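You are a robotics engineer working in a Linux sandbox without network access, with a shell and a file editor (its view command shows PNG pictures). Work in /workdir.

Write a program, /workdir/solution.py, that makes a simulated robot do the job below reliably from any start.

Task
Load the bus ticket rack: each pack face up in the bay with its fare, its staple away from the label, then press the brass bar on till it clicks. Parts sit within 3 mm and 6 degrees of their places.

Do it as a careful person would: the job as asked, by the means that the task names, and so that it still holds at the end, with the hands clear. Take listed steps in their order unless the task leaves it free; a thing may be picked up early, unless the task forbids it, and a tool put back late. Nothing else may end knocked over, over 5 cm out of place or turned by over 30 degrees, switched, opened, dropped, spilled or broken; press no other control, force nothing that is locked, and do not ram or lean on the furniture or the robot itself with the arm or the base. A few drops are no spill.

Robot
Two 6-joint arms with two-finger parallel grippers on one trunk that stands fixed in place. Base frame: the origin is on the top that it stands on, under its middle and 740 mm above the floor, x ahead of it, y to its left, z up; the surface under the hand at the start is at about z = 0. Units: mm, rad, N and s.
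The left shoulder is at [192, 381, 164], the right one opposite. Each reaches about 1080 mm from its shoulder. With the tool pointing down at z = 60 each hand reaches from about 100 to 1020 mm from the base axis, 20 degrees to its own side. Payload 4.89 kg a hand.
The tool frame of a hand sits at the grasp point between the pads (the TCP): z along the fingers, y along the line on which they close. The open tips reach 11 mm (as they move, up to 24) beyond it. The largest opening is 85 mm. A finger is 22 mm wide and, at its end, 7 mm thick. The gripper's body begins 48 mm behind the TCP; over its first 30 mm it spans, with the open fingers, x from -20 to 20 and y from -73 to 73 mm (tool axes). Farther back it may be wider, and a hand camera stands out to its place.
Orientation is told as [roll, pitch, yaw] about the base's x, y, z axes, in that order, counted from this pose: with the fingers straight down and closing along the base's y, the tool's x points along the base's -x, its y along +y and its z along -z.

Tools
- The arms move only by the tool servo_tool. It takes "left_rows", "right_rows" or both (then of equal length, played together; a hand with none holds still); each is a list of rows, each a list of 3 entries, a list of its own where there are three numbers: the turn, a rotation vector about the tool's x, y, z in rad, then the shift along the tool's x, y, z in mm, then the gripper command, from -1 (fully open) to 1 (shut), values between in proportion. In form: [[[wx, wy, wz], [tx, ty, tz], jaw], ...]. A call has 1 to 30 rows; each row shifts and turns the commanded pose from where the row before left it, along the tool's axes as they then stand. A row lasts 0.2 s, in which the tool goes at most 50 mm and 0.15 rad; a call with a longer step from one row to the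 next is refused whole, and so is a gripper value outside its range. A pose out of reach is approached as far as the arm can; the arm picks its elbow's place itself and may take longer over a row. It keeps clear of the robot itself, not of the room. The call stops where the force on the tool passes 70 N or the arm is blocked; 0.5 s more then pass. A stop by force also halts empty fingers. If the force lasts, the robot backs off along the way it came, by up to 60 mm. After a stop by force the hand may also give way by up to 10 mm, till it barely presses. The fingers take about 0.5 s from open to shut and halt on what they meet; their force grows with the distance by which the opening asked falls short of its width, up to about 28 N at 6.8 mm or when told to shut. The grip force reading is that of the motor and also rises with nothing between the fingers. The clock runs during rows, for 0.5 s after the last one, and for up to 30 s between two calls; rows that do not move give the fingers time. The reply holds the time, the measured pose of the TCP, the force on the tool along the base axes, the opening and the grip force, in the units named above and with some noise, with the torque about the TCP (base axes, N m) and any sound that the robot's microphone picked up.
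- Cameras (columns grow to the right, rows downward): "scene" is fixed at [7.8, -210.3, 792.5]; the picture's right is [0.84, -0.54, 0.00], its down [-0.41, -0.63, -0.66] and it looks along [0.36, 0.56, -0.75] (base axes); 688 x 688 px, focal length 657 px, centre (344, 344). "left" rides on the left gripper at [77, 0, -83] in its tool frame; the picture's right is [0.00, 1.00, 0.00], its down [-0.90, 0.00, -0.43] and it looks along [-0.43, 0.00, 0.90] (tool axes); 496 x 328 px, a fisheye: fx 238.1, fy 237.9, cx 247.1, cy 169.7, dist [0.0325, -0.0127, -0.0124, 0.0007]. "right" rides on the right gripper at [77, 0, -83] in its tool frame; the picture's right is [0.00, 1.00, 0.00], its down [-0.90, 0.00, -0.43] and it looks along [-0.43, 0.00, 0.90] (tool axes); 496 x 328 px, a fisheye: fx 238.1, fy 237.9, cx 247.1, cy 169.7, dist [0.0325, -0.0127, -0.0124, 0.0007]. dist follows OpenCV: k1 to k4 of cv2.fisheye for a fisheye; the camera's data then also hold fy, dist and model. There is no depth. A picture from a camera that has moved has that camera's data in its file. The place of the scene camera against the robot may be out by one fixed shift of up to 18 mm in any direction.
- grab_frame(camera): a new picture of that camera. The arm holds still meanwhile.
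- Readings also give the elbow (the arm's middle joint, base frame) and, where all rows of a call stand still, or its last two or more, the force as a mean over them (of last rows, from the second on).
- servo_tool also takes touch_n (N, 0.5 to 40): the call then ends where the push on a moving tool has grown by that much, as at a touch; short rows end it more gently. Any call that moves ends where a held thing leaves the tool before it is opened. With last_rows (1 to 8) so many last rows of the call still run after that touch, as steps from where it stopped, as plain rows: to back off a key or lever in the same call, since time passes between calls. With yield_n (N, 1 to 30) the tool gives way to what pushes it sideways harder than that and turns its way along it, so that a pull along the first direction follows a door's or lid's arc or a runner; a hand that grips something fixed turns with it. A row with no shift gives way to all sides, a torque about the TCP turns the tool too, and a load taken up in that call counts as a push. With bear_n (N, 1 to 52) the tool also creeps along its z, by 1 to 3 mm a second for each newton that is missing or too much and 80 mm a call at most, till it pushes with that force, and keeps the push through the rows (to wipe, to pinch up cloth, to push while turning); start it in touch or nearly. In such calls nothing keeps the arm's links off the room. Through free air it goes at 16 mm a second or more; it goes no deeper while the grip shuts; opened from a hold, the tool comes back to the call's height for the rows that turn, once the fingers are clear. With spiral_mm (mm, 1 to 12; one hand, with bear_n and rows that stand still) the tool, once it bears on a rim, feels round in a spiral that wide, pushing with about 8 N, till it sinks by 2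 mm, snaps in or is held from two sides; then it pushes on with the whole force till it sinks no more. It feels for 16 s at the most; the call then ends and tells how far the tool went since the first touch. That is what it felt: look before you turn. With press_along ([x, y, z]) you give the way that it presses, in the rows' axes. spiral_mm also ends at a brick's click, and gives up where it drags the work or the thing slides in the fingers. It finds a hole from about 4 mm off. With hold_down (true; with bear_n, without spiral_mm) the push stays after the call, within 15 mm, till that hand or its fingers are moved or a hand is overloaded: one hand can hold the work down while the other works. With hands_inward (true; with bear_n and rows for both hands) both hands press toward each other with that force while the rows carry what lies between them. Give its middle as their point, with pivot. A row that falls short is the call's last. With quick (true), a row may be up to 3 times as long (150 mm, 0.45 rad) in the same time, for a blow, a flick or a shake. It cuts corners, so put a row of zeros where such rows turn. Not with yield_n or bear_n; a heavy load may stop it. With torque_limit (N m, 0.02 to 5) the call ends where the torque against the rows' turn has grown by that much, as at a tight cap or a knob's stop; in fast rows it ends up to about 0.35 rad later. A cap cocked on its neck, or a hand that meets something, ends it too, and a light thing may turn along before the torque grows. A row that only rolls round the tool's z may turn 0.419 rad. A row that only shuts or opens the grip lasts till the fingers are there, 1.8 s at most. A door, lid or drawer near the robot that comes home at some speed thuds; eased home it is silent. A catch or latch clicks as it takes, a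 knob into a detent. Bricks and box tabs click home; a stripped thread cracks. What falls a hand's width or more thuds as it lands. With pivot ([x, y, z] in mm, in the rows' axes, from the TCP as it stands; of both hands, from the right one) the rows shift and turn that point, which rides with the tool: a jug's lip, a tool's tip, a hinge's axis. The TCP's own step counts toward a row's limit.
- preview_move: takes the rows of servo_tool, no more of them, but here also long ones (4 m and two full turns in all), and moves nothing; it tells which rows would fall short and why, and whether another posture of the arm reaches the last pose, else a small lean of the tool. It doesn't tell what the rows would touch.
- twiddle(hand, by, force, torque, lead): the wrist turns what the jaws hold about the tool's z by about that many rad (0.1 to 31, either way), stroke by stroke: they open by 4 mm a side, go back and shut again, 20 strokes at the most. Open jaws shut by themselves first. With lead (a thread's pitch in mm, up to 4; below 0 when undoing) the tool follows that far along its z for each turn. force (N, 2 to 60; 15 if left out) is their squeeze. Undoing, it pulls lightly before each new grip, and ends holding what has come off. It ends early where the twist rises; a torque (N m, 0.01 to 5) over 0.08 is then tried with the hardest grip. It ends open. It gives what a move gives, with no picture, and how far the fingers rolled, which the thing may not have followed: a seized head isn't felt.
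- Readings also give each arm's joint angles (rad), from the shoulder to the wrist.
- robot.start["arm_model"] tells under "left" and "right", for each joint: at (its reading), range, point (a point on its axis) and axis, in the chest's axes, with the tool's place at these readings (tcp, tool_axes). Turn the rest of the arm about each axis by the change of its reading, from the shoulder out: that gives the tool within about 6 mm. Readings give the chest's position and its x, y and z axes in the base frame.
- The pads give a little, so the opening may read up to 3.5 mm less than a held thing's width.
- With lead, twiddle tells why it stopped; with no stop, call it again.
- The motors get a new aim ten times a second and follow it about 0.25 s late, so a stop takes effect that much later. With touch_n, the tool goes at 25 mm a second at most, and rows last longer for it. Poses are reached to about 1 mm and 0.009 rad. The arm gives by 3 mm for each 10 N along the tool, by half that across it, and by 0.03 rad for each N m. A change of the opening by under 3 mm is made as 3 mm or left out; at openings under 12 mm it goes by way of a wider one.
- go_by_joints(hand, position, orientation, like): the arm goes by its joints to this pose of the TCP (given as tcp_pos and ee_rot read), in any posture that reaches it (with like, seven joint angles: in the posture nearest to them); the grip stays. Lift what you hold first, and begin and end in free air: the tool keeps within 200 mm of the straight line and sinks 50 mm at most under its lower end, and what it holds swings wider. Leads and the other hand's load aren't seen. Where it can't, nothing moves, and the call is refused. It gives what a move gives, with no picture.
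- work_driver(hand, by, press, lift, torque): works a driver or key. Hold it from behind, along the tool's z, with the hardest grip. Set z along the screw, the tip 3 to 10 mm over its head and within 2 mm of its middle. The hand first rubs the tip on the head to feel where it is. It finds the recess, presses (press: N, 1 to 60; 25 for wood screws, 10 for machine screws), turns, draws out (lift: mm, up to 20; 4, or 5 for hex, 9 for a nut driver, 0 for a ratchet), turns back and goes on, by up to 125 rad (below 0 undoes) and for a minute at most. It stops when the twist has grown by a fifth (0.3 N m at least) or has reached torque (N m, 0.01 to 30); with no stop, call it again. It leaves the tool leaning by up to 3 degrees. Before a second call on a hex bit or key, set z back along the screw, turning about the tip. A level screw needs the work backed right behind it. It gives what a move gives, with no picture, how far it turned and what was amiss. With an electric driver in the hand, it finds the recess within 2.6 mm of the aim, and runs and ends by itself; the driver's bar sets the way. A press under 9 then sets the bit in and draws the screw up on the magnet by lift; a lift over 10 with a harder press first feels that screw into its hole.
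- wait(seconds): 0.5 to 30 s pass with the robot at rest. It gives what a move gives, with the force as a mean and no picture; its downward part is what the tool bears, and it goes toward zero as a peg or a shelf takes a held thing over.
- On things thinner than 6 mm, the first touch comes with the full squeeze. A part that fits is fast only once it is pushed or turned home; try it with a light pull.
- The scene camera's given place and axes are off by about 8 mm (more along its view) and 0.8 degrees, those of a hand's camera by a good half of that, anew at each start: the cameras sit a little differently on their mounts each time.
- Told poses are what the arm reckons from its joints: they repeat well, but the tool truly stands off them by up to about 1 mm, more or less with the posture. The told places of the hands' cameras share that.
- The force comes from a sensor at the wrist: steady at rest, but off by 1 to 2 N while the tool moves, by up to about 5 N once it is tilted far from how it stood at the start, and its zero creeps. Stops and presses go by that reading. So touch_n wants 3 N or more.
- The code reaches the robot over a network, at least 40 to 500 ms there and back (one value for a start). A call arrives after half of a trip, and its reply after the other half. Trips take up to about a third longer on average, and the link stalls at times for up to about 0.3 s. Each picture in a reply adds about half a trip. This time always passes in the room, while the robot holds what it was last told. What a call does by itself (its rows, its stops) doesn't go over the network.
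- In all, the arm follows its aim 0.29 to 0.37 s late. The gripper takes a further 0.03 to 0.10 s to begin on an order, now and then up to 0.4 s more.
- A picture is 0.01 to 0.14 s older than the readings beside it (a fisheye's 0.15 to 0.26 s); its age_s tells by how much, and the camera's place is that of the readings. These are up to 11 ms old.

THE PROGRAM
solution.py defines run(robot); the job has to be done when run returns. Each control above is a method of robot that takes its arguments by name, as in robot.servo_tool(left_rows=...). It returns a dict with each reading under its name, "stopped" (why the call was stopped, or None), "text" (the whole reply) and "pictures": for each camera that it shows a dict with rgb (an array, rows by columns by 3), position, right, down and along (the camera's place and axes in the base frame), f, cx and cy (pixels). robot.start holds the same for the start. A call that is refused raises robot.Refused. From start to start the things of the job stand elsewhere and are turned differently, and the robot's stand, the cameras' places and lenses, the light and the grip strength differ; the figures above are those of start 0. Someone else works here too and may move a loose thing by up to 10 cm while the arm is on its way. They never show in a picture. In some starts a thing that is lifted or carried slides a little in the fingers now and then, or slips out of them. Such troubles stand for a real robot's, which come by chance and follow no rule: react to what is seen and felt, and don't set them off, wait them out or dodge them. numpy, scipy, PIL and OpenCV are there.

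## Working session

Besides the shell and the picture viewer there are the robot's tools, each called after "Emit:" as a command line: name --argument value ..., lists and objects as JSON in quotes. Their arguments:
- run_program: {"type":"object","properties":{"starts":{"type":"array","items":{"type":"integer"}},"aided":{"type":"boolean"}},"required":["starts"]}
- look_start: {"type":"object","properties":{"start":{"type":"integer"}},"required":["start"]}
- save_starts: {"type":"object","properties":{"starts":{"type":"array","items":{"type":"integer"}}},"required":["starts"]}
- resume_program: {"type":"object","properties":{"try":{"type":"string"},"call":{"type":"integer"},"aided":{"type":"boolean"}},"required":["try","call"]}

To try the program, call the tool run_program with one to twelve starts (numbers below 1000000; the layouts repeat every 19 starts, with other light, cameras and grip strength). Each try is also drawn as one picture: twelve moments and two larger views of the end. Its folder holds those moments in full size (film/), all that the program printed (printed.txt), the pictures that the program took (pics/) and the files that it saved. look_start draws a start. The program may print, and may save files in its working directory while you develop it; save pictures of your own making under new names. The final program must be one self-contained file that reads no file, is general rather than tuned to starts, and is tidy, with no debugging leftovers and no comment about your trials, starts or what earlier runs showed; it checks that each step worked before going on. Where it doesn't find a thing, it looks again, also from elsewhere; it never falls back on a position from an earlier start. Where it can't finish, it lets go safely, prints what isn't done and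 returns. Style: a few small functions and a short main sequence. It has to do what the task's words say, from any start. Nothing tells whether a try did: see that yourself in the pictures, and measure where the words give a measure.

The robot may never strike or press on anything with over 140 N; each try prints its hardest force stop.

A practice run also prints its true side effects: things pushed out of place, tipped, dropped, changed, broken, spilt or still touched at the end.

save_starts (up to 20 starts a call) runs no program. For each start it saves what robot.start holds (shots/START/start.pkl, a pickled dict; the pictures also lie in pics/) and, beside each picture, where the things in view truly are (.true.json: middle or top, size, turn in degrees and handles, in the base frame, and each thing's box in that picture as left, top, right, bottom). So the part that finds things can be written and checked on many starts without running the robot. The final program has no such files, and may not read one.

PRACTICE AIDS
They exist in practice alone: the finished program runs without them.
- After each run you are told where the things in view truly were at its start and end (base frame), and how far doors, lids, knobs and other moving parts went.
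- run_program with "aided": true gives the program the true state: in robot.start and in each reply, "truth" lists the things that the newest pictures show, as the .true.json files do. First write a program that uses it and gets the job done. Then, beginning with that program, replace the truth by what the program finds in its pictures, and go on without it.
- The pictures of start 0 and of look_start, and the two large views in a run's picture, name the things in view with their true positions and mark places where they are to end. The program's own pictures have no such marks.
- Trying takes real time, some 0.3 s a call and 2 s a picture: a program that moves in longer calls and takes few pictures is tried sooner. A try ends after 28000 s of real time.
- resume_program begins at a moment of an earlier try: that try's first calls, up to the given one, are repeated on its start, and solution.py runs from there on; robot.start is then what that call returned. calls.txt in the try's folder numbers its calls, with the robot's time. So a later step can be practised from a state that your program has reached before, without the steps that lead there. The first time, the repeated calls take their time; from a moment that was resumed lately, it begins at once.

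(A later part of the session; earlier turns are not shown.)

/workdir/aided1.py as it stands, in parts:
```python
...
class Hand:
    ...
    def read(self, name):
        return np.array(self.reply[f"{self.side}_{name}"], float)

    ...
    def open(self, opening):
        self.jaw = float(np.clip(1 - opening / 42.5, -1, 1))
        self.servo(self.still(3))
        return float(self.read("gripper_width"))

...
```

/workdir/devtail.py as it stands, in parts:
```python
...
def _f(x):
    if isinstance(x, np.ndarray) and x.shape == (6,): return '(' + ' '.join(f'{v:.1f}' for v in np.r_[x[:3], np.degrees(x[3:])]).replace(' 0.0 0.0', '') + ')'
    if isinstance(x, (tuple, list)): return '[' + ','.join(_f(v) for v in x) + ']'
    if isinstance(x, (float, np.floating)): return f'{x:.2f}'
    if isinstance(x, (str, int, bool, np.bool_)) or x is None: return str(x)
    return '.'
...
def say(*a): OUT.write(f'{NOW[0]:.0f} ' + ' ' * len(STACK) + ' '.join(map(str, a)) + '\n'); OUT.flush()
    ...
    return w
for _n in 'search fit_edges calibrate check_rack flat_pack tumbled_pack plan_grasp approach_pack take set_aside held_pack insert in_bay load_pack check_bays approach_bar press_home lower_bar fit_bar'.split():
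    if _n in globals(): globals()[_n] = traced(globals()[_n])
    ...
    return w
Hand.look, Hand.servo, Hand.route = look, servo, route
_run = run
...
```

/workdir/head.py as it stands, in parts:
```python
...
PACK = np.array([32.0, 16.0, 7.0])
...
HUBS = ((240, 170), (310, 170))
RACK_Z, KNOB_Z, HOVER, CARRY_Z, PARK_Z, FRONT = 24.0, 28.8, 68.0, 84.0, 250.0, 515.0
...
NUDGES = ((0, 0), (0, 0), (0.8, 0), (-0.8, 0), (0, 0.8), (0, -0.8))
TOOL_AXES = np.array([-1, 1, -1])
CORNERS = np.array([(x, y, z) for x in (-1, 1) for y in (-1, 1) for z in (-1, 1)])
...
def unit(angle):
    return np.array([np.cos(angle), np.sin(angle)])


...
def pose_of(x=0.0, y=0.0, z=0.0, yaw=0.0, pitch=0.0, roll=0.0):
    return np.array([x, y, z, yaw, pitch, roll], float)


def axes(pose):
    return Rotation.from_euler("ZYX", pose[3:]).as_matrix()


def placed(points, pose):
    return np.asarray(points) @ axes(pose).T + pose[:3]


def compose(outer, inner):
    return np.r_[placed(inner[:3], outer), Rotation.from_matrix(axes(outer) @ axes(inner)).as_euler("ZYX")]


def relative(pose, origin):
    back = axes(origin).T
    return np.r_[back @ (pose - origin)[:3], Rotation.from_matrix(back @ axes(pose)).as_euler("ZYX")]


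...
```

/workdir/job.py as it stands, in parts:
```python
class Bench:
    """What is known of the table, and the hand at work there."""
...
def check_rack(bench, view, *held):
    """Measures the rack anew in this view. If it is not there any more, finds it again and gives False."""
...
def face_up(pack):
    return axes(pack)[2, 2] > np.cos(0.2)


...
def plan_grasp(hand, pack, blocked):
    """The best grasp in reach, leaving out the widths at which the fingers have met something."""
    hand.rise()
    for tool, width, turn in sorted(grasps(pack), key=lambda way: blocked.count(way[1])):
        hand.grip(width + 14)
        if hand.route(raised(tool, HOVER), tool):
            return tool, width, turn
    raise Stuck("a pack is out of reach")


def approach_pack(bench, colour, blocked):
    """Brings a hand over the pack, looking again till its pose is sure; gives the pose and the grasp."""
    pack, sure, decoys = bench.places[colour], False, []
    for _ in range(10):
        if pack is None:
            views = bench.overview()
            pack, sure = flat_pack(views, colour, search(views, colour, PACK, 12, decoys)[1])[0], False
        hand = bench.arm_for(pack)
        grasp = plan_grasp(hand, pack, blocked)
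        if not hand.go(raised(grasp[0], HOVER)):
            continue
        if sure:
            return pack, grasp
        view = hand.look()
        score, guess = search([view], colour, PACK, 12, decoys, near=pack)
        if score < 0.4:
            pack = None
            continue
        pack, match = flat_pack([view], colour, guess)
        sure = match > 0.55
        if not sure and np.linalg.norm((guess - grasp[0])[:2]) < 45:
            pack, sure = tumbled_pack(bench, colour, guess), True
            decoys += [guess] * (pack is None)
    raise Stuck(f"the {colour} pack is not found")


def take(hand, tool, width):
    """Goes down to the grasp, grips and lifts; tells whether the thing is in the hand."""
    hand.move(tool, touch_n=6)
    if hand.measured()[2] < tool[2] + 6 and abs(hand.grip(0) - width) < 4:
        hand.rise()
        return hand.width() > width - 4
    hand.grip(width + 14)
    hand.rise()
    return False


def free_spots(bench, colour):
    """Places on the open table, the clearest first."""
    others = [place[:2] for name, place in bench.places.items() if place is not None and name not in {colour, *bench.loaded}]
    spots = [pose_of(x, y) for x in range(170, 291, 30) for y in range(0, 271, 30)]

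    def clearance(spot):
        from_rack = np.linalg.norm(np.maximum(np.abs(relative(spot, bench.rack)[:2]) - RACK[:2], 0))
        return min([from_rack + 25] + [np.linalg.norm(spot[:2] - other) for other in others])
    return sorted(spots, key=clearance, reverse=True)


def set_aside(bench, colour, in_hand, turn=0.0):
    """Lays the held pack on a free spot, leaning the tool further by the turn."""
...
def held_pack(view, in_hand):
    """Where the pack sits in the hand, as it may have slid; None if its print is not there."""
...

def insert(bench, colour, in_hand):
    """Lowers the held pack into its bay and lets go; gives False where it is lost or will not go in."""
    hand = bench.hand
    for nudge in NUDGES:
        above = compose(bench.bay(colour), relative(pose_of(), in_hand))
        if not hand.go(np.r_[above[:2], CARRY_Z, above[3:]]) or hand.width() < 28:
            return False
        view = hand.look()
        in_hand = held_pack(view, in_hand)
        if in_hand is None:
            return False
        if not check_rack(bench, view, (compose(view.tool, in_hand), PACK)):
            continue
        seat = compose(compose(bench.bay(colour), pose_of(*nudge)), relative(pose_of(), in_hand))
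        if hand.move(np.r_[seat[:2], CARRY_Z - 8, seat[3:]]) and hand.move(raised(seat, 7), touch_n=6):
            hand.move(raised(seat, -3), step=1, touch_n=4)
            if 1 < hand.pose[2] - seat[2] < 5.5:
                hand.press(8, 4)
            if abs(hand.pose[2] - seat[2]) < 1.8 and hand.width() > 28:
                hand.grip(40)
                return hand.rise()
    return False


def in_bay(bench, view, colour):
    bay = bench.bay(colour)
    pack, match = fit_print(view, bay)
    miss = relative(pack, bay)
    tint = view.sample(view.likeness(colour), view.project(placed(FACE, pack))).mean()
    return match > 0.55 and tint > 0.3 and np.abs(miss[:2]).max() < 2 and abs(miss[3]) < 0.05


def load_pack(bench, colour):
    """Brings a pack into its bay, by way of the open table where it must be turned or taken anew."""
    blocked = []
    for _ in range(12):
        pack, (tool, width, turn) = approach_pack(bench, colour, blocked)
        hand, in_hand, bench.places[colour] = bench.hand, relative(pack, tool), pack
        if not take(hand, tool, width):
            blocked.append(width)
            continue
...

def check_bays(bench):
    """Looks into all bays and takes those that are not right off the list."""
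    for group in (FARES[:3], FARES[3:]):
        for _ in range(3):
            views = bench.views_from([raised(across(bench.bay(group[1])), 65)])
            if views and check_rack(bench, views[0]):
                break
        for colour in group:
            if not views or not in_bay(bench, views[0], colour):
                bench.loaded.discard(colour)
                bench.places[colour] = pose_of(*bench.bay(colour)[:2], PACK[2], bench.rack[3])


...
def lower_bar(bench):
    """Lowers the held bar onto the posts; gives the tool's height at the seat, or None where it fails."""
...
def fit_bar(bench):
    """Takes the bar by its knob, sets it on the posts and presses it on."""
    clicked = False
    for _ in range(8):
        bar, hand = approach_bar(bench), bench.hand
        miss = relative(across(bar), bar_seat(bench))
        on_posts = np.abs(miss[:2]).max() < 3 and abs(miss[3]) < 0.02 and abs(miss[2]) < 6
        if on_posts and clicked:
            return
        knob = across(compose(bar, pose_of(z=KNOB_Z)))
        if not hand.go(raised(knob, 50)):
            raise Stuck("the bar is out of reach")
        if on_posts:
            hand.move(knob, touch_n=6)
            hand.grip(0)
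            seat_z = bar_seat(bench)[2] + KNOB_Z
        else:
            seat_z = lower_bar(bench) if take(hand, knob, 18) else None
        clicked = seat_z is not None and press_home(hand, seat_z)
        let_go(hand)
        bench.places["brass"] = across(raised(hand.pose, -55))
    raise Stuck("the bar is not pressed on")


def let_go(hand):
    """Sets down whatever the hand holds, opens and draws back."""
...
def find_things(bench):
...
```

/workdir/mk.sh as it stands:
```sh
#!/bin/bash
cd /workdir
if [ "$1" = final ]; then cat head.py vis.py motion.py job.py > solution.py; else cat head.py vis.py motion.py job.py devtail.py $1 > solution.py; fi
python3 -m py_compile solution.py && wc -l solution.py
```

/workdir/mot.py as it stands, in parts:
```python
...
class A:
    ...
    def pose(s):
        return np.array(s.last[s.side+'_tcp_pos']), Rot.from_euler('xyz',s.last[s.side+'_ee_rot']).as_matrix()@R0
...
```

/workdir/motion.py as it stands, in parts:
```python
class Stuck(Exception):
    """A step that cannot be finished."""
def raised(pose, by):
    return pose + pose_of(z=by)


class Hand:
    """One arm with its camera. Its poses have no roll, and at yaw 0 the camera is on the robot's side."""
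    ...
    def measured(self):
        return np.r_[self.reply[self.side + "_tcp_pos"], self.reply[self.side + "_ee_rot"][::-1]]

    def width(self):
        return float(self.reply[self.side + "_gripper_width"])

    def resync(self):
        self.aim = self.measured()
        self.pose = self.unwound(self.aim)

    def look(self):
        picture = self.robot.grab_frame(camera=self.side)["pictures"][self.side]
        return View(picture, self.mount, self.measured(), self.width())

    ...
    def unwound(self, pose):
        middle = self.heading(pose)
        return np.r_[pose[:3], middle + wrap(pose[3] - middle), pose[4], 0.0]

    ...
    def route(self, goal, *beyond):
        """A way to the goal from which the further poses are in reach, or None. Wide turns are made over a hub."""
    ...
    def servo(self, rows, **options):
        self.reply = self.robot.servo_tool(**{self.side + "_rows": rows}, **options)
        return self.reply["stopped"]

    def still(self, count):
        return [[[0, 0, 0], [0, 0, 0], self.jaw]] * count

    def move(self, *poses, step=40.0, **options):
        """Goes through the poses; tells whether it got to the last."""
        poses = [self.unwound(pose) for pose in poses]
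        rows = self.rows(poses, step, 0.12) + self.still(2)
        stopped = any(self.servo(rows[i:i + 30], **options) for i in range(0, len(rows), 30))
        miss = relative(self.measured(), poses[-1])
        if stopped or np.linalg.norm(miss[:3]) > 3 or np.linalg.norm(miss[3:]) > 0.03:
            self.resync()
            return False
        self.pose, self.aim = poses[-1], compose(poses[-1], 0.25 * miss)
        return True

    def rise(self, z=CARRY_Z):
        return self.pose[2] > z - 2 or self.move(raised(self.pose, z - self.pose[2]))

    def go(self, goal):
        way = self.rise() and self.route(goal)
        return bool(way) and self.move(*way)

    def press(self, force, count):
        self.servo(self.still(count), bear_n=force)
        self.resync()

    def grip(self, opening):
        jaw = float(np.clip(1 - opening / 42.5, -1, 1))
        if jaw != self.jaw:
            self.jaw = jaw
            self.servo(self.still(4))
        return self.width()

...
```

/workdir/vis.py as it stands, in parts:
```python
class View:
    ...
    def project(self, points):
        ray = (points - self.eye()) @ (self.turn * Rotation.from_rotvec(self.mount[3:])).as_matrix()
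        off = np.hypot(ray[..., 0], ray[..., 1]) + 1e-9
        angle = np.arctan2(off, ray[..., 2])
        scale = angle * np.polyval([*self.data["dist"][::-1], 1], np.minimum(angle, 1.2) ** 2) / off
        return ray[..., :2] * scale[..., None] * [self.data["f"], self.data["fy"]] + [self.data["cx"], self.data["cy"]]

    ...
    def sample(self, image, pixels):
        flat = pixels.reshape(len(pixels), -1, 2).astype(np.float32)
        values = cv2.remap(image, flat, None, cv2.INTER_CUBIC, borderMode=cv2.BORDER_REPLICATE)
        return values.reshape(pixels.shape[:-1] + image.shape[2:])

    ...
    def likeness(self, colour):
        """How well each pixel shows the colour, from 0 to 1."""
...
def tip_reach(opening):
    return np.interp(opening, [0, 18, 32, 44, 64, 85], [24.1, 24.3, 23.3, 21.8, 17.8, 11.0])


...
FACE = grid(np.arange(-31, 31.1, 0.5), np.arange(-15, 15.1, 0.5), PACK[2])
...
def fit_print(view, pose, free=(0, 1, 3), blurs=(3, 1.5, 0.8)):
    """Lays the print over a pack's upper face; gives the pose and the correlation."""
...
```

View /workdir/runs/010_start20/film.png

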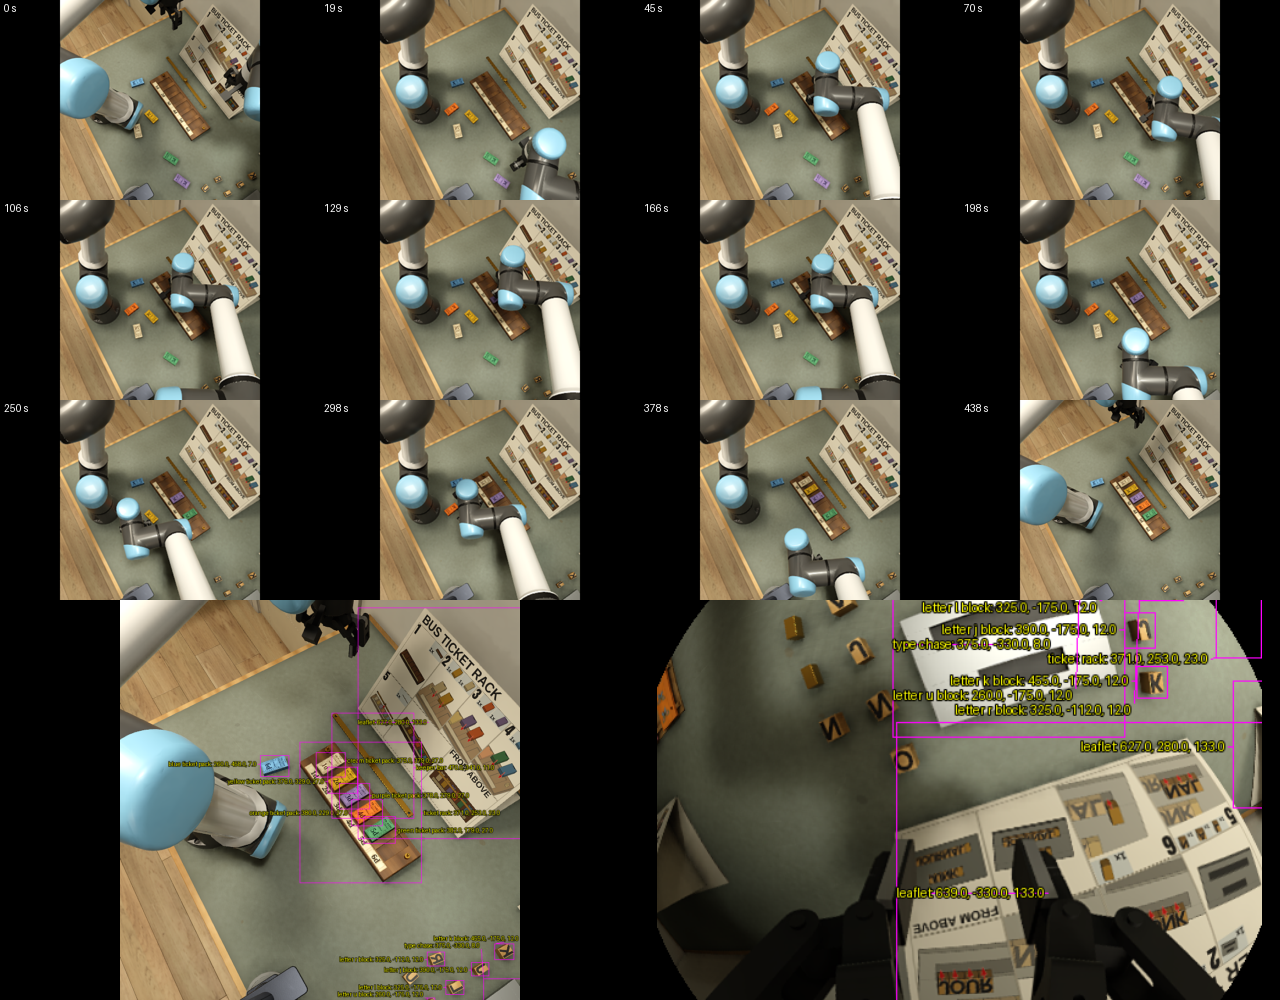

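```bash
cd /workdir && python3 - <<'E'
s=open('motion.py').read()
old=s[s.index('    def move(self'):s.index('    def rise(self')]
new='''    def move(self, *poses, step=40.0, **options):
        """Goes through the poses, making up once for drift; tells whether it got to the last."""
        for way in (poses, poses[-1:]):
            way = [self.unwound(pose) for pose in way]
            rows = self.rows(way, step, 0.12) + self.still(2)
            stopped = any(self.servo(rows[i:i + 30], **options) for i in range(0, len(rows), 30))
            miss = relative(self.measured(), way[-1])
            if not stopped and np.linalg.norm(miss[:3]) < 2.5 and np.linalg.norm(miss[3:]) < 0.03:
                self.pose, self.aim = way[-1], compose(way[-1], 0.25 * miss)
                return True
            self.resync()
            if stopped or options:
                break
        return False

'''
s=s.replace(old,new)
s=s.replace('''    def resync(self):''','''    def holds(self, width):
        return self.jaw == 1 and self.width() > width - 4

    def resync(self):''')
open('motion.py','w').write(s)

s=open('job.py').read()
s=s.replace('''            return tool, width, turn
    raise Stuck("a pack is out of reach")
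''','''            return tool, width, turn
    return None


def draw_out(hand, pack):
    """Drags a pack that no grasp reaches toward the open table, under the shut fingertips."""
    inward = np.arctan2(*(HUBS[0] - pack[:2])[::-1])
    top = placed(CORNERS * PACK, pack)[:, 2].max()
    hand.grip(0)
    for swerve, (turn, lean) in product((0, -0.4, 0.4), ((0, 0.6), (np.pi, -0.35), (0, 0.87))):
        tips = pose_of(*(pack[:2] + 8 * unit(inward)), top, inward + swerve + turn, lean)
        tool = compose(tips, pose_of(z=tip_reach(0)))
        if hand.route(raised(tool, HOVER), tool) and hand.go(raised(tool, HOVER)):
            hand.move(raised(tool, -3), touch_n=4)
            hand.move(hand.pose + pose_of(*(80 * unit(inward))), step=5, bear_n=5, press_along=DOWN @ axes(tool) * TOOL_AXES)
            hand.rise()
            return pack + pose_of(*(80 * unit(inward)))
    raise Stuck("a pack is out of reach")
''')
s=s.replace('''press_along=DOWN @ axes(tool) * TOOL_AXES)''','''press_along=(-axes(tool)[2] * TOOL_AXES).tolist())''')
s=s.replace('''        grasp = plan_grasp(hand, pack, blocked)
        if not hand.go''','''        grasp = plan_grasp(hand, pack, blocked)
        if grasp is None:
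            pack, sure = draw_out(hand, pack), False
            continue
        if not hand.go''')
old=s[s.index('def take('):s.index('def free_spots')]
new='''def take(hand, tool, width):
    """Goes down to the grasp, grips and lifts; gives False where the fingers meet something else."""
    hand.move(tool, touch_n=6)
    clear = hand.measured()[2] < tool[2] + 6 and (hand.grip(0) < 3 or abs(hand.width() - width) < 4)
    if not clear:
        hand.grip(width + 14)
    hand.rise()
    return clear


'''
s=s.replace(old,new)
old=s[s.index('def insert('):s.index('def check_bays')]
new='''def insert(bench, colour, in_hand):
    """Lowers the held pack into its bay and lets go of it once it is seated."""
    hand = bench.hand
    for nudge in NUDGES:
        above = compose(bench.bay(colour), relative(pose_of(), in_hand))
        if not (hand.holds(32) and hand.go(np.r_[above[:2], CARRY_Z, above[3:]]) and hand.holds(32)):
            return
        view = hand.look()
        in_hand = held_pack(view, in_hand)
        if in_hand is None:
            return
        if not check_rack(bench, view, (compose(view.tool, in_hand), PACK)):
            continue
        seat = compose(compose(bench.bay(colour), pose_of(*nudge)), relative(pose_of(), in_hand))
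        if hand.move(np.r_[seat[:2], CARRY_Z - 8, seat[3:]]) and hand.move(raised(seat, 7), touch_n=6):
            hand.move(raised(seat, -3), step=1, touch_n=4)
            if 1 < hand.pose[2] - seat[2] < 5.5:
                hand.press(8, 4)
            if abs(hand.pose[2] - seat[2]) < 1.8:
                hand.grip(40)


def in_bay(bench, view, colour):
    bay = bench.bay(colour)
    pack, match = fit_print(view, bay)
    miss = relative(pack, bay)
    tint = view.sample(view.likeness(colour), view.project(placed(FACE, pack))).mean()
    return match > 0.55 and tint > 0.3 and np.abs(miss[:2]).max() < 2 and abs(miss[3]) < 0.05


def load_pack(bench, colour):
    """Brings a pack into its bay, by way of the open table where it must be turned or taken anew."""
    blocked = []
    for _ in range(12):
        pack, (tool, width, turn) = approach_pack(bench, colour, blocked)
        hand, in_hand = bench.hand, relative(pack, tool)
        blocked = [] if take(hand, tool, width) else blocked + [width]
        if face_up(pack) and width < 48 and not tool[4]:
            insert(bench, colour, pose_of(*in_hand[:4]))
        hand.rise()
        bench.places[colour] = compose(hand.pose, in_hand) * [1, 1, 0, 1, 0, 0] + pose_of(z=PACK[2])
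        if hand.holds(width):
            set_aside(bench, colour, in_hand, turn)
        elif np.linalg.norm((hand.pose - bench.bay(colour))[:2]) < 40:
            hand.grip(40)
            view = hand.look()
            if check_rack(bench, view, (bench.bay(colour), PACK)) and in_bay(bench, view, colour):
                bench.loaded.add(colour)
                return
    raise Stuck(f"the {colour} pack will not go into its bay")


'''
s=s.replace(old,new)
s=s.replace('''            seat_z = lower_bar(bench) if take(hand, knob, 18) else None''','''            seat_z = lower_bar(bench) if take(hand, knob, 18) and hand.holds(18) else None''')
open('job.py','w').write(s)
s=open('devtail.py').read()
s=s.replace("tumbled_pack plan_grasp","tumbled_pack draw_out plan_grasp")
s=s.replace("Hand.look, Hand.servo, Hand.route = look, servo, route","""_move = Hand.move
def move(self, *p, **o):
    r = _move(self, *p, **o)
    if not r and not o: say('move failed', _f(p[-1]), _f(self.measured()), self.reply['text'][:200].replace('\\n', '|'))
    return r
Hand.look, Hand.servo, Hand.route, Hand.move = look, servo, route, move""")
open('devtail.py','w').write(s)
E
cat > x_green.py <<'E'
def experiment(robot):
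    bench = Bench(robot)
    find_things(bench)
    load_pack(bench, "green")
    fit_bar(bench)
    let_go(bench.hand)
E
./mk.sh x_green.py
```

```text
925 solution.py
```

Emit:
run_program --starts '[19]' --aided true

```text
start 19: the program ran to its end; ended at 196 s after 147 calls; force stops 0; side effects: none; picture: runs/011_start19/film.png
truly, at the start (base frame, mm): ticket rack middle [373.0, 225.0, 23.0], turned -87.0 degrees; cream ticket pack middle [213.0, 200.0, 7.0], turned 85.0 degrees; yellow ticket pack middle [366.0, 474.0, 7.0], turned -10.0 degrees; purple ticket pack middle [225.0, 112.0, 7.0], turned -42.0 degrees; orange ticket pack middle [260.0, 342.0, 7.0], turned -92.0 degrees; green ticket pack middle [96.0, 313.0, 7.0], turned -102.0 degrees; blue ticket pack middle [234.0, 285.0, 7.0], turned -106.0 degrees; keeper bar middle [468.0, 239.0, 11.0], turned -89.0 degrees; leaflet middle [618.0, 213.0, 133.0], turned -93.0 degrees; letter r block middle [325.0, -112.0, 12.0], turned -101.0 degrees; letter u block middle [260.0, -112.0, 12.0], turned -83.0 degrees; letter j block middle [390.0, -175.0, 12.0], turned -93.0 degrees; letter l block middle [325.0, -175.0, 12.0], turned -96.0 degrees; letter k block middle [455.0, -175.0, 12.0], turned -95.0 degrees; letter u block middle [260.0, -175.0, 12.0], turned -101.0 degrees
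truly, at the end (base frame, mm): ticket rack middle [373.0, 225.0, 23.0], turned -87.0 degrees; cream ticket pack middle [213.0, 200.0, 7.0], turned 85.0 degrees; yellow ticket pack middle [366.0, 474.0, 7.0], turned -10.0 degrees; purple ticket pack middle [225.0, 112.0, 7.0], turned -42.0 degrees; orange ticket pack middle [260.0, 342.0, 7.0], turned -92.0 degrees; green ticket pack middle [384.0, 151.0, 27.0], turned -87.0 degrees; blue ticket pack middle [234.0, 285.0, 7.0], turned -106.0 degrees; keeper bar middle [394.0, 226.0, 46.0], turned -87.0 degrees; leaflet middle [618.0, 213.0, 133.0], turned -93.0 degrees; letter r block middle [325.0, -112.0, 12.0], turned -101.0 degrees; letter u block middle [260.0, -112.0, 12.0], turned -83.0 degrees; letter j block middle [390.0, -175.0, 12.0], turned -93.0 degrees; letter k block middle [455.0, -175.0, 12.0], turned -95.0 degrees; letter l block middle [325.0, -175.0, 12.0], turned -96.0 degrees
```

```bash
cd /workdir && sed -n 28,200p runs/011_start19/trace.txt | cut -c1-190
```

```text
53 flat_pack blue -> [(234.7 284.7 7.0 -16.0),0.78]
53 search brass -> [0.95,(468.0 240.0 5.0 0.9)]
64    no route (96.0 312.8 96.3 168.4)
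64    no route (96.0 312.8 96.3 -11.6)
64    no route (110.7 309.7 95.7 168.4 -20.1 0.0)
64    no route (117.7 308.3 93.4 -11.6 49.8 0.0)
67    no route (96.0 312.8 90.8 -101.6)
67    no route (96.0 312.8 90.8 78.4)
69    no route (81.3 315.8 95.7 -11.6 -20.1 -0.0)
69    no route (110.7 309.7 95.7 -11.6 20.1 0.0)
69    no route (81.3 315.8 95.7 168.4 20.1 0.0)
72    no route (97.2 318.8 90.5 -101.6 -20.1 0.0)
72    no route (94.7 306.8 90.5 -101.6 20.1 0.0)
72    no route (94.7 306.8 90.5 78.4 -20.1 0.0)
72    no route (97.2 318.8 90.5 78.4 20.1 0.0)
75    no route (113.6 309.1 95.4 -11.6 34.4 0.0)
75    no route (78.4 316.4 95.4 168.4 34.4 0.0)
78    no route (94.4 305.1 90.9 -101.6 34.4 0.0)
78    no route (97.6 320.5 90.9 78.4 34.4 0.0)
80    no route (74.2 317.3 93.4 168.4 49.8 0.0)
83    no route (93.8 302.0 89.9 -101.6 49.8 0.0)
83    no route (98.2 323.6 89.9 78.4 49.8 0.0)
83   plan_grasp -> None
95    servo {'touch_n': 4} (111.3 297.5 40.1 -44.8 34.2 -0.1) [-0.4, -0.2, 0.4] 0.0 touch
100    servo {'bear_n': 5, 'press_along': [-0.5646424733950353, -1.6653345369377348e-16, 0.8253356149096781]} (167.6 242.1 40.2 -44.8 34.4 0.1) [-1.5, 1.8, 4.3] 0.0 
103   draw_out -> (152.8 256.4 7.0 -11.6)
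105   plan_grasp -> [(152.8 256.4 28.3 168.4),32.00,0.00]
115   look 9 (152.3 256.3 96.8 168.4 -0.2 0.1)
115   search green -> [0.97,(154.0 256.0 12.0 -11.2)]
115   flat_pack green -> [(152.1 257.0 7.0 -12.0),0.79]
115   plan_grasp -> [(152.1 257.0 28.3 168.0),32.00,0.00]
117  approach_pack green -> [(152.1 257.0 7.0 -12.0),[(152.1 257.0 28.3 168.0),32.00,0.00]]
121   servo {'touch_n': 6} (151.8 257.1 28.0 167.9 -0.2 0.1) [0.2, -0.2, 0.1] 46.0 
125  take -> True
128   look 10 (384.6 150.2 84.4 -177.1 0.0 0.2)
128   held_pack -> (-0.1 0.8 -21.2 180.0)
128    fit_edges -> [(372.3 224.2 24.0 2.9),0.97]
128   check_rack -> True
132   servo {'touch_n': 6} (383.9 151.0 55.4 -177.1 0.3 0.0) [-0.4, -0.3, -0.6] 31.9 
134   servo {'touch_n': 4} (383.9 150.6 51.4 -177.0 0.1 -0.1) [0.6, -0.9, 0.6] 31.9 touch
135   servo {'bear_n': 8} (384.2 150.9 48.1 -177.0 0.0 -0.1) [-1.0, -2.4, 7.5] 31.9 
138  insert green -> None
141  look 11 (384.5 151.1 83.3 -177.0 0.1 -0.1)
141   fit_edges -> [(373.0 224.2 24.0 3.0),0.94]
141  check_rack -> True
141  in_bay green -> True
141 load_pack green -> None
153   look 12 (468.0 239.4 88.9 0.8 0.4 -0.3)
153   search brass -> [0.95,(470.0 240.0 5.0 0.9)]
153   search brass -> [0.83,(462.0 224.0 22.0 0.9)]
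153   search brass -> [0.65,(454.0 206.0 40.0 0.9)]
153   fit_edges -> [(468.6 239.0 2.5 0.8),0.96]
153  approach_bar -> (468.6 239.0 2.5 0.8)
161   servo {'touch_n': 6} (468.8 238.7 30.9 0.8 0.0 0.1) [-0.1, -0.2, -0.2] 35.7 
165  take -> True
167   look 13 (394.3 225.0 93.9 3.0 -0.1 -0.3)
167   search brass -> [0.81,(396.0 226.0 65.1 3.6)]
167   fit_edges -> [(394.3 224.9 65.4 3.1 -0.1 -0.3),0.72]
167    fit_edges -> [(373.2 224.6 24.0 2.9),0.92]
167   check_rack -> True
171   servo {'touch_n': 6} (395.2 225.8 79.0 2.5 -0.1 -0.3) [-0.2, -0.3, -2.3] 17.9 
175   servo {'touch_n': 4} (395.1 225.7 66.7 2.5 0.2 0.1) [-0.2, -0.5, -2.0] 17.9 touch
176   servo {'bear_n': 10} (395.3 226.2 66.5 2.6 0.2 0.1) [-1.6, -1.7, 6.5] 17.9 
176  lower_bar -> 66.05
179   servo {'bear_n': 32} (395.3 225.7 63.9 2.5 0.1 0.1) [-5.6, -8.6, 29.4] 17.9  heard: snap
179  press_home -> True
188   look 14 (395.2 226.0 119.9 2.5 0.2 0.1)
188   search brass -> [0.85,(414.0 190.0 5.0 2.2)]
188   search brass -> [0.88,(404.0 210.0 22.0 2.2)]
188   search brass -> [0.91,(396.0 226.0 40.0 2.2)]
188   fit_edges -> [(398.1 240.6 2.5 -1.2),0.14]
194   look 15 (335.7 223.0 149.8 2.5 -0.2 -0.3)
196   look 16 (395.2 225.6 169.9 2.6 0.0 -0.2)
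196   search brass -> [0.64,(412.0 192.0 5.0 2.2)]
196   search brass -> [0.72,(406.0 208.0 15.0 2.2)]
196   search brass -> [0.83,(402.0 216.0 25.0 2.2)]
196   search brass -> [0.91,(398.0 226.0 35.0 2.2)]
196   search brass -> [0.87,(394.0 222.0 45.0 2.2)]
196   fit_edges -> [(394.5 226.0 37.0 2.8 0.0 -0.1),0.94]
196   fit_edges -> [(394.5 226.0 37.0 2.8 0.0 -0.1),0.94]
196   fit_edges -> [(394.5 226.0 37.0 2.8 0.0 -0.1),0.93]
196  approach_bar -> (394.5 226.0 37.0 2.8 0.0 -0.1)
196 fit_bar -> None
```

```bash
cd /workdir && ./mk.sh && ls runs/011_start19 && cat runs/011_start19/printed.txt | head -5
```

```text
919 solution.py
calls.txt
film
film.png
log.pkl
pics
printed.txt
solution.py
trace.txt
```

Emit:
run_program --starts '[38,39,40,41,42,43]' --aided true

```text
start 38: the program ran to its end; ended at 528 s after 372 calls; force stops 0; side effects: none; picture: runs/012_start38/film.png
truly, at the start (base frame, mm): ticket rack middle [373.0, 225.0, 23.0], turned -87.0 degrees; cream ticket pack middle [213.0, 200.0, 7.0], turned 85.0 degrees; yellow ticket pack middle [366.0, 474.0, 7.0], turned -10.0 degrees; purple ticket pack middle [225.0, 112.0, 7.0], turned -42.0 degrees; orange ticket pack middle [260.0, 342.0, 7.0], turned -92.0 degrees; green ticket pack middle [96.0, 313.0, 7.0], turned -102.0 degrees; blue ticket pack middle [234.0, 285.0, 7.0], turned -106.0 degrees; keeper bar middle [468.0, 239.0, 11.0], turned -89.0 degrees; leaflet middle [618.0, 213.0, 133.0], turned -93.0 degrees; letter k block middle [455.0, -175.0, 12.0], turned -95.0 degrees; letter r block middle [325.0, -112.0, 12.0], turned -101.0 degrees; letter j block middle [390.0, -175.0, 12.0], turned -93.0 degrees; letter l block middle [325.0, -175.0, 12.0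], turned -96.0 degrees; letter u block middle [260.0, -112.0, 12.0], turned -83.0 degrees; letter u block middle [260.0, -175.0, 12.0], turned -101.0 degrees; leaflet middle [639.0, -330.0, 133.0], turned -90.0 degrees
truly, at the end (base frame, mm): ticket rack middle [373.0, 225.0, 23.0], turned -87.0 degrees; cream ticket pack middle [374.0, 350.0, 27.0], turned -87.0 degrees; yellow ticket pack middle [377.0, 300.0, 27.0], turned -87.0 degrees; purple ticket pack middle [380.0, 250.0, 27.0], turned -87.0 degrees; orange ticket pack middle [382.0, 200.0, 27.0], turned -87.0 degrees; green ticket pack middle [384.0, 151.0, 27.0], turned -87.0 degrees; blue ticket pack middle [387.0, 101.0, 27.0], turned -87.0 degrees; keeper bar middle [394.0, 226.0, 46.0], turned -87.0 degrees; leaflet middle [639.0, -330.0, 133.0], turned -90.0 degrees; type chase middle [375.0, -330.0, 8.0], turned -90.0 degrees; leaflet middle [618.0, 213.0, 133.0], turned -93.0 degrees; letter k block middle [455.0, -175.0, 12.0], turned -95.0 degrees; letter j block middle [390.0, -175.0, 12.0], turned -93.0 degrees; letter l block middle [325.0, -175.0, 12.0], turned -96.0 degrees; letter u block middle [260.0, -175.0, 12.0], turned -101.0 degrees; letter r block middle [325.0, -112.0, 12.0], turned -101.0 degrees
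Done: all six packs are in their bays and the bar has clicked on.

start 39: the program ran to its end; ended at 574 s after 354 calls; force stops 0; side effects: none; picture: runs/012_start39/film.png
truly, at the start (base frame, mm): ticket rack middle [371.0, 253.0, 23.0], turned -88.0 degrees; cream ticket pack middle [142.0, 242.0, 7.0], turned 162.0 degrees; yellow ticket pack middle [229.0, 269.0, 7.0], turned -168.0 degrees; purple ticket pack middle [194.0, -40.0, 7.0], turned 24.0 degrees; orange ticket pack middle [169.0, 349.0, 7.0], turned 99.0 degrees; green ticket pack middle [205.0, 61.0, 7.0], turned 25.0 degrees; blue ticket pack middle [260.0, 458.0, 7.0], turned -102.0 degrees; keeper bar middle [470.0, 341.0, 11.0], turned 91.0 degrees; letter r block middle [325.0, -112.0, 12.0], turned -101.0 degrees; letter u block middle [260.0, -112.0, 12.0], turned -83.0 degrees; letter j block middle [390.0, -175.0, 12.0], turned -93.0 degrees; letter l block middle [325.0, -175.0, 12.0], turned -96.0 degrees; letter k block middle [455.0, -175.0, 12.0], turned -95.0 degrees; leaflet middle [627.0, 280.0, 133.0], turned -90.0 degrees; letter u block middle [260.0, -175.0, 12.0], turned -101.0 degrees
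truly, at the end (base frame, mm): ticket rack middle [371.0, 253.0, 23.0], turned -88.0 degrees; cream ticket pack middle [375.0, 379.0, 27.0], turned -88.0 degrees; yellow ticket pack middle [376.0, 329.0, 27.0], turned -88.0 degrees; purple ticket pack middle [378.0, 279.0, 27.0], turned -88.0 degrees; orange ticket pack middle [379.0, 228.0, 27.0], turned -88.0 degrees; green ticket pack middle [381.0, 179.0, 27.0], turned -88.0 degrees; blue ticket pack middle [382.0, 128.0, 27.0], turned -88.0 degrees; keeper bar middle [393.0, 254.0, 46.0], turned 92.0 degrees; leaflet middle [639.0, -330.0, 133.0], turned -90.0 degrees; type chase middle [375.0, -330.0, 8.0], turned -90.0 degrees; leaflet middle [627.0, 280.0, 133.0], turned -90.0 degrees; letter k block middle [455.0, -175.0, 12.0], turned -95.0 degrees; letter j block middle [390.0, -175.0, 12.0], turned -93.0 degrees; letter l block middle [325.0, -175.0, 12.0], turned -96.0 degrees; letter u block middle [260.0, -175.0, 12.0], turned -101.0 degrees; letter r block middle [325.0, -112.0, 12.0], turned -101.0 degrees
Done: all six packs are in their bays and the bar has clicked on.

start 40: the program ran to its end; ended at 399 s after 273 calls; force stops 0; side effects: none; picture: runs/012_start40/film.png
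truly, at the start (base frame, mm): ticket rack middle [378.0, 248.0, 23.0], turned -90.0 degrees; cream ticket pack middle [198.0, 410.0, 7.0], turned -88.0 degrees; yellow ticket pack middle [248.0, 336.0, 7.0], turned -72.0 degrees; purple ticket pack middle [248.0, 248.0, 7.0], turned -14.0 degrees; orange ticket pack middle [353.0, 526.0, 7.0], turned 4.0 degrees; green ticket pack middle [264.0, 147.0, 7.0], turned -60.0 degrees; blue ticket pack middle [174.0, 181.0, 7.0], turned 171.0 degrees; keeper bar middle [480.0, 298.0, 11.0], turned -93.0 degrees; letter r block middle [325.0, -112.0, 12.0], turned -101.0 degrees; leaflet middle [622.0, 161.0, 133.0], turned -88.0 degrees; letter u block middle [260.0, -112.0, 12.0], turned -83.0 degrees; letter j block middle [390.0, -175.0, 12.0], turned -93.0 degrees; letter l block middle [325.0, -175.0, 12.0], turned -96.0 degrees; letter k block middle [455.0, -175.0, 12.0], turned -95.0 degrees; letter u block middle [260.0, -175.0, 12.0], turned -101.0 degrees
truly, at the end (base frame, mm): ticket rack middle [378.0, 248.0, 23.0], turned -90.0 degrees; cream ticket pack middle [386.0, 373.0, 27.0], turned -90.0 degrees; yellow ticket pack middle [386.0, 323.0, 27.0], turned -90.0 degrees; purple ticket pack middle [386.0, 273.0, 27.0], turned -90.0 degrees; orange ticket pack middle [386.0, 223.0, 27.0], turned -89.0 degrees; green ticket pack middle [387.0, 173.0, 27.0], turned -90.0 degrees; blue ticket pack middle [387.0, 123.0, 27.0], turned -90.0 degrees; keeper bar middle [400.0, 248.0, 46.0], turned -90.0 degrees; leaflet middle [639.0, -330.0, 133.0], turned -90.0 degrees; type chase middle [375.0, -330.0, 8.0], turned -90.0 degrees; leaflet middle [622.0, 161.0, 133.0], turned -88.0 degrees; letter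 k block middle [455.0, -175.0, 12.0], turned -95.0 degrees; letter j block middle [390.0, -175.0, 12.0], turned -93.0 degrees; letter l block middle [325.0, -175.0, 12.0], turned -96.0 degrees; letter u block middle [260.0, -175.0, 12.0], turned -101.0 degrees; letter r block middle [325.0, -112.0, 12.0], turned -101.0 degrees
Done: all six packs are in their bays and the bar has clicked on.

start 41: the program ran to its end; ended at 346 s after 250 calls; force stops 0; side effects: none; picture: runs/012_start41/film.png
truly, at the start (base frame, mm): ticket rack middle [383.0, 228.0, 23.0], turned -91.0 degrees; cream ticket pack middle [277.0, 386.0, 7.0], turned -87.0 degrees; yellow ticket pack middle [167.0, 216.0, 7.0], turned -174.0 degrees; purple ticket pack middle [239.0, 67.0, 7.0], turned 156.0 degrees; orange ticket pack middle [204.0, 427.0, 7.0], turned 170.0 degrees; green ticket pack middle [266.0, 150.0, 7.0], turned -85.0 degrees; blue ticket pack middle [219.0, 321.0, 7.0], turned -109.0 degrees; keeper bar middle [491.0, 268.0, 11.0], turned -96.0 degrees; letter r block middle [325.0, -112.0, 12.0], turned -101.0 degrees; leaflet middle [634.0, 220.0, 133.0], turned -90.0 degrees; letter u block middle [260.0, -112.0, 12.0], turned -83.0 degrees; letter j block middle [390.0, -175.0, 12.0], turned -93.0 degrees; letter l block middle [325.0, -175.0, 12.0], turned -96.0 degrees; letter k block middle [455.0, -175.0, 12.0], turned -95.0 degrees; letter u block middle [260.0, -175.0, 12.0], turned -101.0 degrees
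truly, at the end (base frame, mm): ticket rack middle [383.0, 228.0, 23.0], turned -91.0 degrees; cream ticket pack middle [394.0, 353.0, 27.0], turned -92.0 degrees; yellow ticket pack middle [393.0, 303.0, 27.0], turned -92.0 degrees; purple ticket pack middle [391.0, 253.0, 27.0], turned -92.0 degrees; orange ticket pack middle [389.0, 203.0, 27.0], turned -91.0 degrees; green ticket pack middle [389.0, 153.0, 27.0], turned -91.0 degrees; blue ticket pack middle [388.0, 103.0, 27.0], turned -92.0 degrees; keeper bar middle [404.0, 228.0, 46.0], turned -91.0 degrees; leaflet middle [634.0, 220.0, 133.0], turned -90.0 degrees; letter r block middle [325.0, -112.0, 12.0], turned -101.0 degrees; letter u block middle [260.0, -112.0, 12.0], turned -83.0 degrees
Done: all six packs are in their bays and the bar has clicked on.

start 42: the program ran to its end; ended at 456 s after 262 calls; force stops 0; side effects: none; picture: runs/012_start42/film.png
truly, at the start (base frame, mm): ticket rack middle [379.0, 189.0, 23.0], turned -86.0 degrees; cream ticket pack middle [289.0, 518.0, 7.0], turned -64.0 degrees; yellow ticket pack middle [250.0, 255.0, 7.0], turned 179.0 degrees; purple ticket pack middle [269.0, 1.0, 7.0], turned 9.0 degrees; orange ticket pack middle [195.0, 353.0, 7.0], turned 100.0 degrees; green ticket pack middle [256.0, 141.0, 7.0], turned -59.0 degrees; blue ticket pack middle [147.0, 280.0, 7.0], turned 113.0 degrees; keeper bar middle [514.0, 290.0, 11.0], turned -91.0 degrees; leaflet middle [643.0, 213.0, 133.0], turned -91.0 degrees; letter k block middle [455.0, -175.0, 12.0], turned -95.0 degrees; letter r block middle [325.0, -112.0, 12.0], turned -101.0 degrees; letter j block middle [390.0, -175.0, 12.0], turned -93.0 degrees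; letter l block middle [325.0, -175.0, 12.0], turned -96.0 degrees; letter u block middle [260.0, -112.0, 12.0], turned -83.0 degrees; letter u block middle [260.0, -175.0, 12.0], turned -101.0 degrees; leaflet middle [639.0, -330.0, 133.0], turned -90.0 degrees
truly, at the end (base frame, mm): ticket rack middle [379.0, 189.0, 23.0], turned -86.0 degrees; cream ticket pack middle [378.0, 314.0, 27.0], turned -86.0 degrees; yellow ticket pack middle [381.0, 265.0, 27.0], turned -86.0 degrees; purple ticket pack middle [385.0, 215.0, 27.0], turned -86.0 degrees; orange ticket pack middle [389.0, 165.0, 27.0], turned -86.0 degrees; green ticket pack middle [393.0, 115.0, 27.0], turned -86.0 degrees; blue ticket pack middle [396.0, 65.0, 27.0], turned -86.0 degrees; keeper bar middle [401.0, 190.0, 46.0], turned -86.0 degrees; leaflet middle [639.0, -330.0, 133.0], turned -90.0 degrees; type chase middle [375.0, -330.0, 8.0], turned -90.0 degrees; leaflet middle [643.0, 213.0, 133.0], turned -91.0 degrees; letter k block middle [455.0, -175.0, 12.0], turned -95.0 degrees; letter j block middle [390.0, -175.0, 12.0], turned -93.0 degrees; letter l block middle [325.0, -175.0, 12.0], turned -96.0 degrees; letter r block middle [325.0, -112.0, 12.0], turned -101.0 degrees; letter u block middle [260.0, -175.0, 12.0], turned -101.0 degrees
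Done: all six packs are in their bays and the bar has clicked on.

start 43: the program ran to its end; ended at 343 s after 218 calls; force stops 0; side effects: none; picture: runs/012_start43/film.png
truly, at the start (base frame, mm): ticket rack middle [382.0, 220.0, 23.0], turned -91.0 degrees; cream ticket pack middle [186.0, 152.0, 7.0], turned 56.0 degrees; yellow ticket pack middle [263.0, 244.0, 7.0], turned -113.0 degrees; purple ticket pack middle [376.0, -52.0, 7.0], turned -22.0 degrees; orange ticket pack middle [218.0, 370.0, 7.0], turned -76.0 degrees; green ticket pack middle [273.0, -5.0, 7.0], turned -104.0 degrees; blue ticket pack middle [135.0, 20.0, 7.0], turned -177.0 degrees; keeper bar middle [466.0, 169.0, 11.0], turned -91.0 degrees; letter r block middle [325.0, -162.0, 12.0], turned -101.0 degrees; leaflet middle [640.0, 258.0, 133.0], turned -92.0 degrees; letter u block middle [260.0, -162.0, 12.0], turned -83.0 degrees; letter j block middle [390.0, -225.0, 12.0], turned -93.0 degrees; letter l block middle [325.0, -225.0, 12.0], turned -96.0 degrees; letter k block middle [455.0, -225.0, 12.0], turned -95.0 degrees; letter u block middle [260.0, -225.0, 12.0], turned -101.0 degrees
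truly, at the end (base frame, mm): ticket rack middle [382.0, 220.0, 23.0], turned -91.0 degrees; cream ticket pack middle [392.0, 345.0, 27.0], turned -91.0 degrees; yellow ticket pack middle [391.0, 295.0, 27.0], turned -91.0 degrees; purple ticket pack middle [391.0, 245.0, 27.0], turned -91.0 degrees; orange ticket pack middle [390.0, 195.0, 27.0], turned -91.0 degrees; green ticket pack middle [389.0, 145.0, 27.0], turned -91.0 degrees; blue ticket pack middle [388.0, 95.0, 27.0], turned -91.0 degrees; keeper bar middle [404.0, 220.0, 46.0], turned -91.0 degrees; leaflet middle [640.0, 258.0, 133.0], turned -92.0 degrees
Done: all six packs are in their bays and the bar has clicked on.
```

```bash
cd /workdir && mkdir -p bak && for f in head vis motion job; do cp $f.py bak/${f}_012.py; done
cat > odd.py <<'E'
import sys,glob,re
for f in sorted(sum((glob.glob(f'/workdir/runs/{p}*/trace.txt') for p in sys.argv[1:]),[])):
    L=open(f).read().split('\n'); print('==',f.split('/')[3], 'bear8:',sum("'bear_n': 8" in l for l in L), 'noroute:',sum('no route' in l for l in L), 'end',L[-2][:30])
    for l in L:
        w=l.split()
        if len(w)<2: continue
        odd = ('False' in l) or 'move failed' in l or w[1] in('tumbled_pack','draw_out','set_aside','press_home') or 'stopped' in l or 'thud' in l or (w[1] in('held_pack','lower_bar','plan_grasp') and w[-1]=='None') or 'Traceback' in l or 'Error' in l
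        if w[1]=='held_pack' and w[-1]!='None':
            v=[float(x) for x in re.findall(r'-?\d+\.\d+',l)]
            odd = abs(v[0])>2.5 or abs(v[2]+21.3)>2 or len(v)>4 and max(map(abs,v[4:]))>1.5
        if w[1]=='press_home' and w[-1]=='True': odd=False
        if odd: print('  ',' '.join(w)[:150])
E
python3 odd.py 012
```

```text
== 012_start38 bear8: 3 noroute: 20 end 520 fit_bar -> None
   128 tumbled_pack cream -> (341.4 109.3 16.5 93.3 -1.7 -103.5)
   147 take -> False
   185 servo {} (240.5 169.7 83.8 120.5 0.1 -0.2) [0.6, -0.6, -0.2] 0.0 stopped in row 10 (right hand): the held thing left the tool; the commanded pose 
   185 move failed (375.0 349.5 84.0 2.9) (240.5 169.7 83.8 120.5 0.1 -0.2) time: 185.2|left_tcp_pos: [-234.9, 690.2, 323.9]|left_ee_rot: [0.002, -0.002,
   200 servo {} (240.0 170.4 83.9 103.6 0.0 0.1) [0.6, -0.7, -0.4] 0.0 stopped in row 7 (right hand): the held thing left the tool; the commanded pose is
   200 move failed (375.0 349.5 84.0 2.9) (240.0 170.4 83.9 103.6 0.0 0.1) time: 200.4|left_tcp_pos: [-234.9, 690.2, 323.9]|left_ee_rot: [0.002, -0.002, 
   213 servo {} (240.5 171.1 83.9 118.3 0.0 0.1) [1.5, -0.6, 0.1] 0.0 stopped in row 4 (right hand): the held thing left the tool; the commanded pose is 
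   213 move failed (240.6 170.5 84.0 118.5) (240.5 171.1 83.9 118.3 0.0 0.1) time: 213.3|left_tcp_pos: [-234.9, 690.2, 323.9]|left_ee_rot: [0.002, -0.002
   288 plan_grasp -> None
   305 draw_out -> (153.4 256.3 7.0 -12.0)
   448 servo {} (241.2 170.1 84.5 2.0 0.3 -0.1) [-0.3, 0.9, 0.0] 0.0 stopped in row 13 (left hand): the held thing left the tool; the commanded pose is n
   448 move failed (376.4 299.7 84.0 3.0) (241.2 170.1 84.5 2.0 0.3 -0.1) time: 448.1|left_tcp_pos: [241.2, 170.1, 84.5]|left_ee_rot: [-0.002, 0.005, 0.0
== 012_start39 bear8: 2 noroute: 20 end 565 fit_bar -> None
   103 held_pack -> (-0.2 0.6 -23.8 -0.0)
   298 set_aside orange -> None
   430 set_aside blue -> None
   485 servo {} (391.6 253.1 94.8 1.6 -0.1 0.2) [0.4, -0.4, 0.3] 0.0 stopped in row 5 (left hand): the held thing left the tool; the commanded pose is no
   485 move failed (391.6 253.3 94.3 1.5) (391.6 253.1 94.8 1.6 -0.1 0.2) time: 485.2|left_tcp_pos: [391.6, 253.1, 94.8]|left_ee_rot: [0.004, -0.002, 0.0
   485 lower_bar -> None
== 012_start40 bear8: 2 noroute: 8 end 391 fit_bar -> None
   134 held_pack -> (-0.1 -0.0 -26.6 -0.0)
   199 set_aside cream -> None
   306 held_pack -> (-0.7 -0.5 -25.2 -0.0 0.0 -0.0)
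   335 servo {} (479.1 298.2 83.9 -2.8 0.0 -0.2) [0.5, 1.5, 0.4] 0.0 stopped in row 4 (left hand): the held thing left the tool; the commanded pose is no
   335 move failed (478.9 298.4 84.0 -2.8) (479.1 298.2 83.9 -2.8 0.0 -0.2) time: 334.8|left_tcp_pos: [479.1, 298.2, 83.9]|left_ee_rot: [-0.004, 0.0, -0.
== 012_start41 bear8: 2 noroute: 14 end 338 fit_bar -> None
   246 set_aside orange -> None
== 012_start42 bear8: 2 noroute: 0 end 447 fit_bar -> None
   84 held_pack -> (0.2 -0.2 -26.3 0.0)
   137 take -> False
   179 set_aside yellow -> None
   208 servo {} (381.7 263.6 84.1 -176.0 0.1 -0.1) [-0.6, -0.3, 0.5] 0.0 stopped in row 11 (right hand): the held thing left the tool; the commanded pose
   208 move failed (381.5 264.3 84.0 184.0) (381.7 263.6 84.1 -176.0 0.1 -0.1) time: 207.5|left_tcp_pos: [-234.9, 689.9, 271.9]|left_ee_rot: [-0.002, -0.
   282 servo {} (240.1 170.1 83.3 100.0 0.1 0.0) [0.0, 0.1, 0.2] 0.0 stopped in row 18 (right hand): the held thing left the tool; the commanded pose is 
   282 move failed (388.2 164.2 84.0 3.9) (240.1 170.1 83.3 100.0 0.1 0.0) time: 282.1|left_tcp_pos: [-234.9, 689.9, 271.9]|left_ee_rot: [-0.002, -0.002,
== 012_start43 bear8: 2 noroute: 0 end 334 fit_bar -> None
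   125 servo {} (340.4 84.5 84.3 -6.4 0.2 -0.2) [-0.3, 0.1, 0.0] 0.0 stopped in row 4 (right hand): the held thing left the tool; the commanded pose is n
   125 move failed (388.7 145.6 84.0 -0.9) (340.4 84.5 84.3 -6.4 0.2 -0.2) time: 125.4|left_tcp_pos: [-234.5, 690.1, 300.8]|left_ee_rot: [0.0, -0.003, 2.
```

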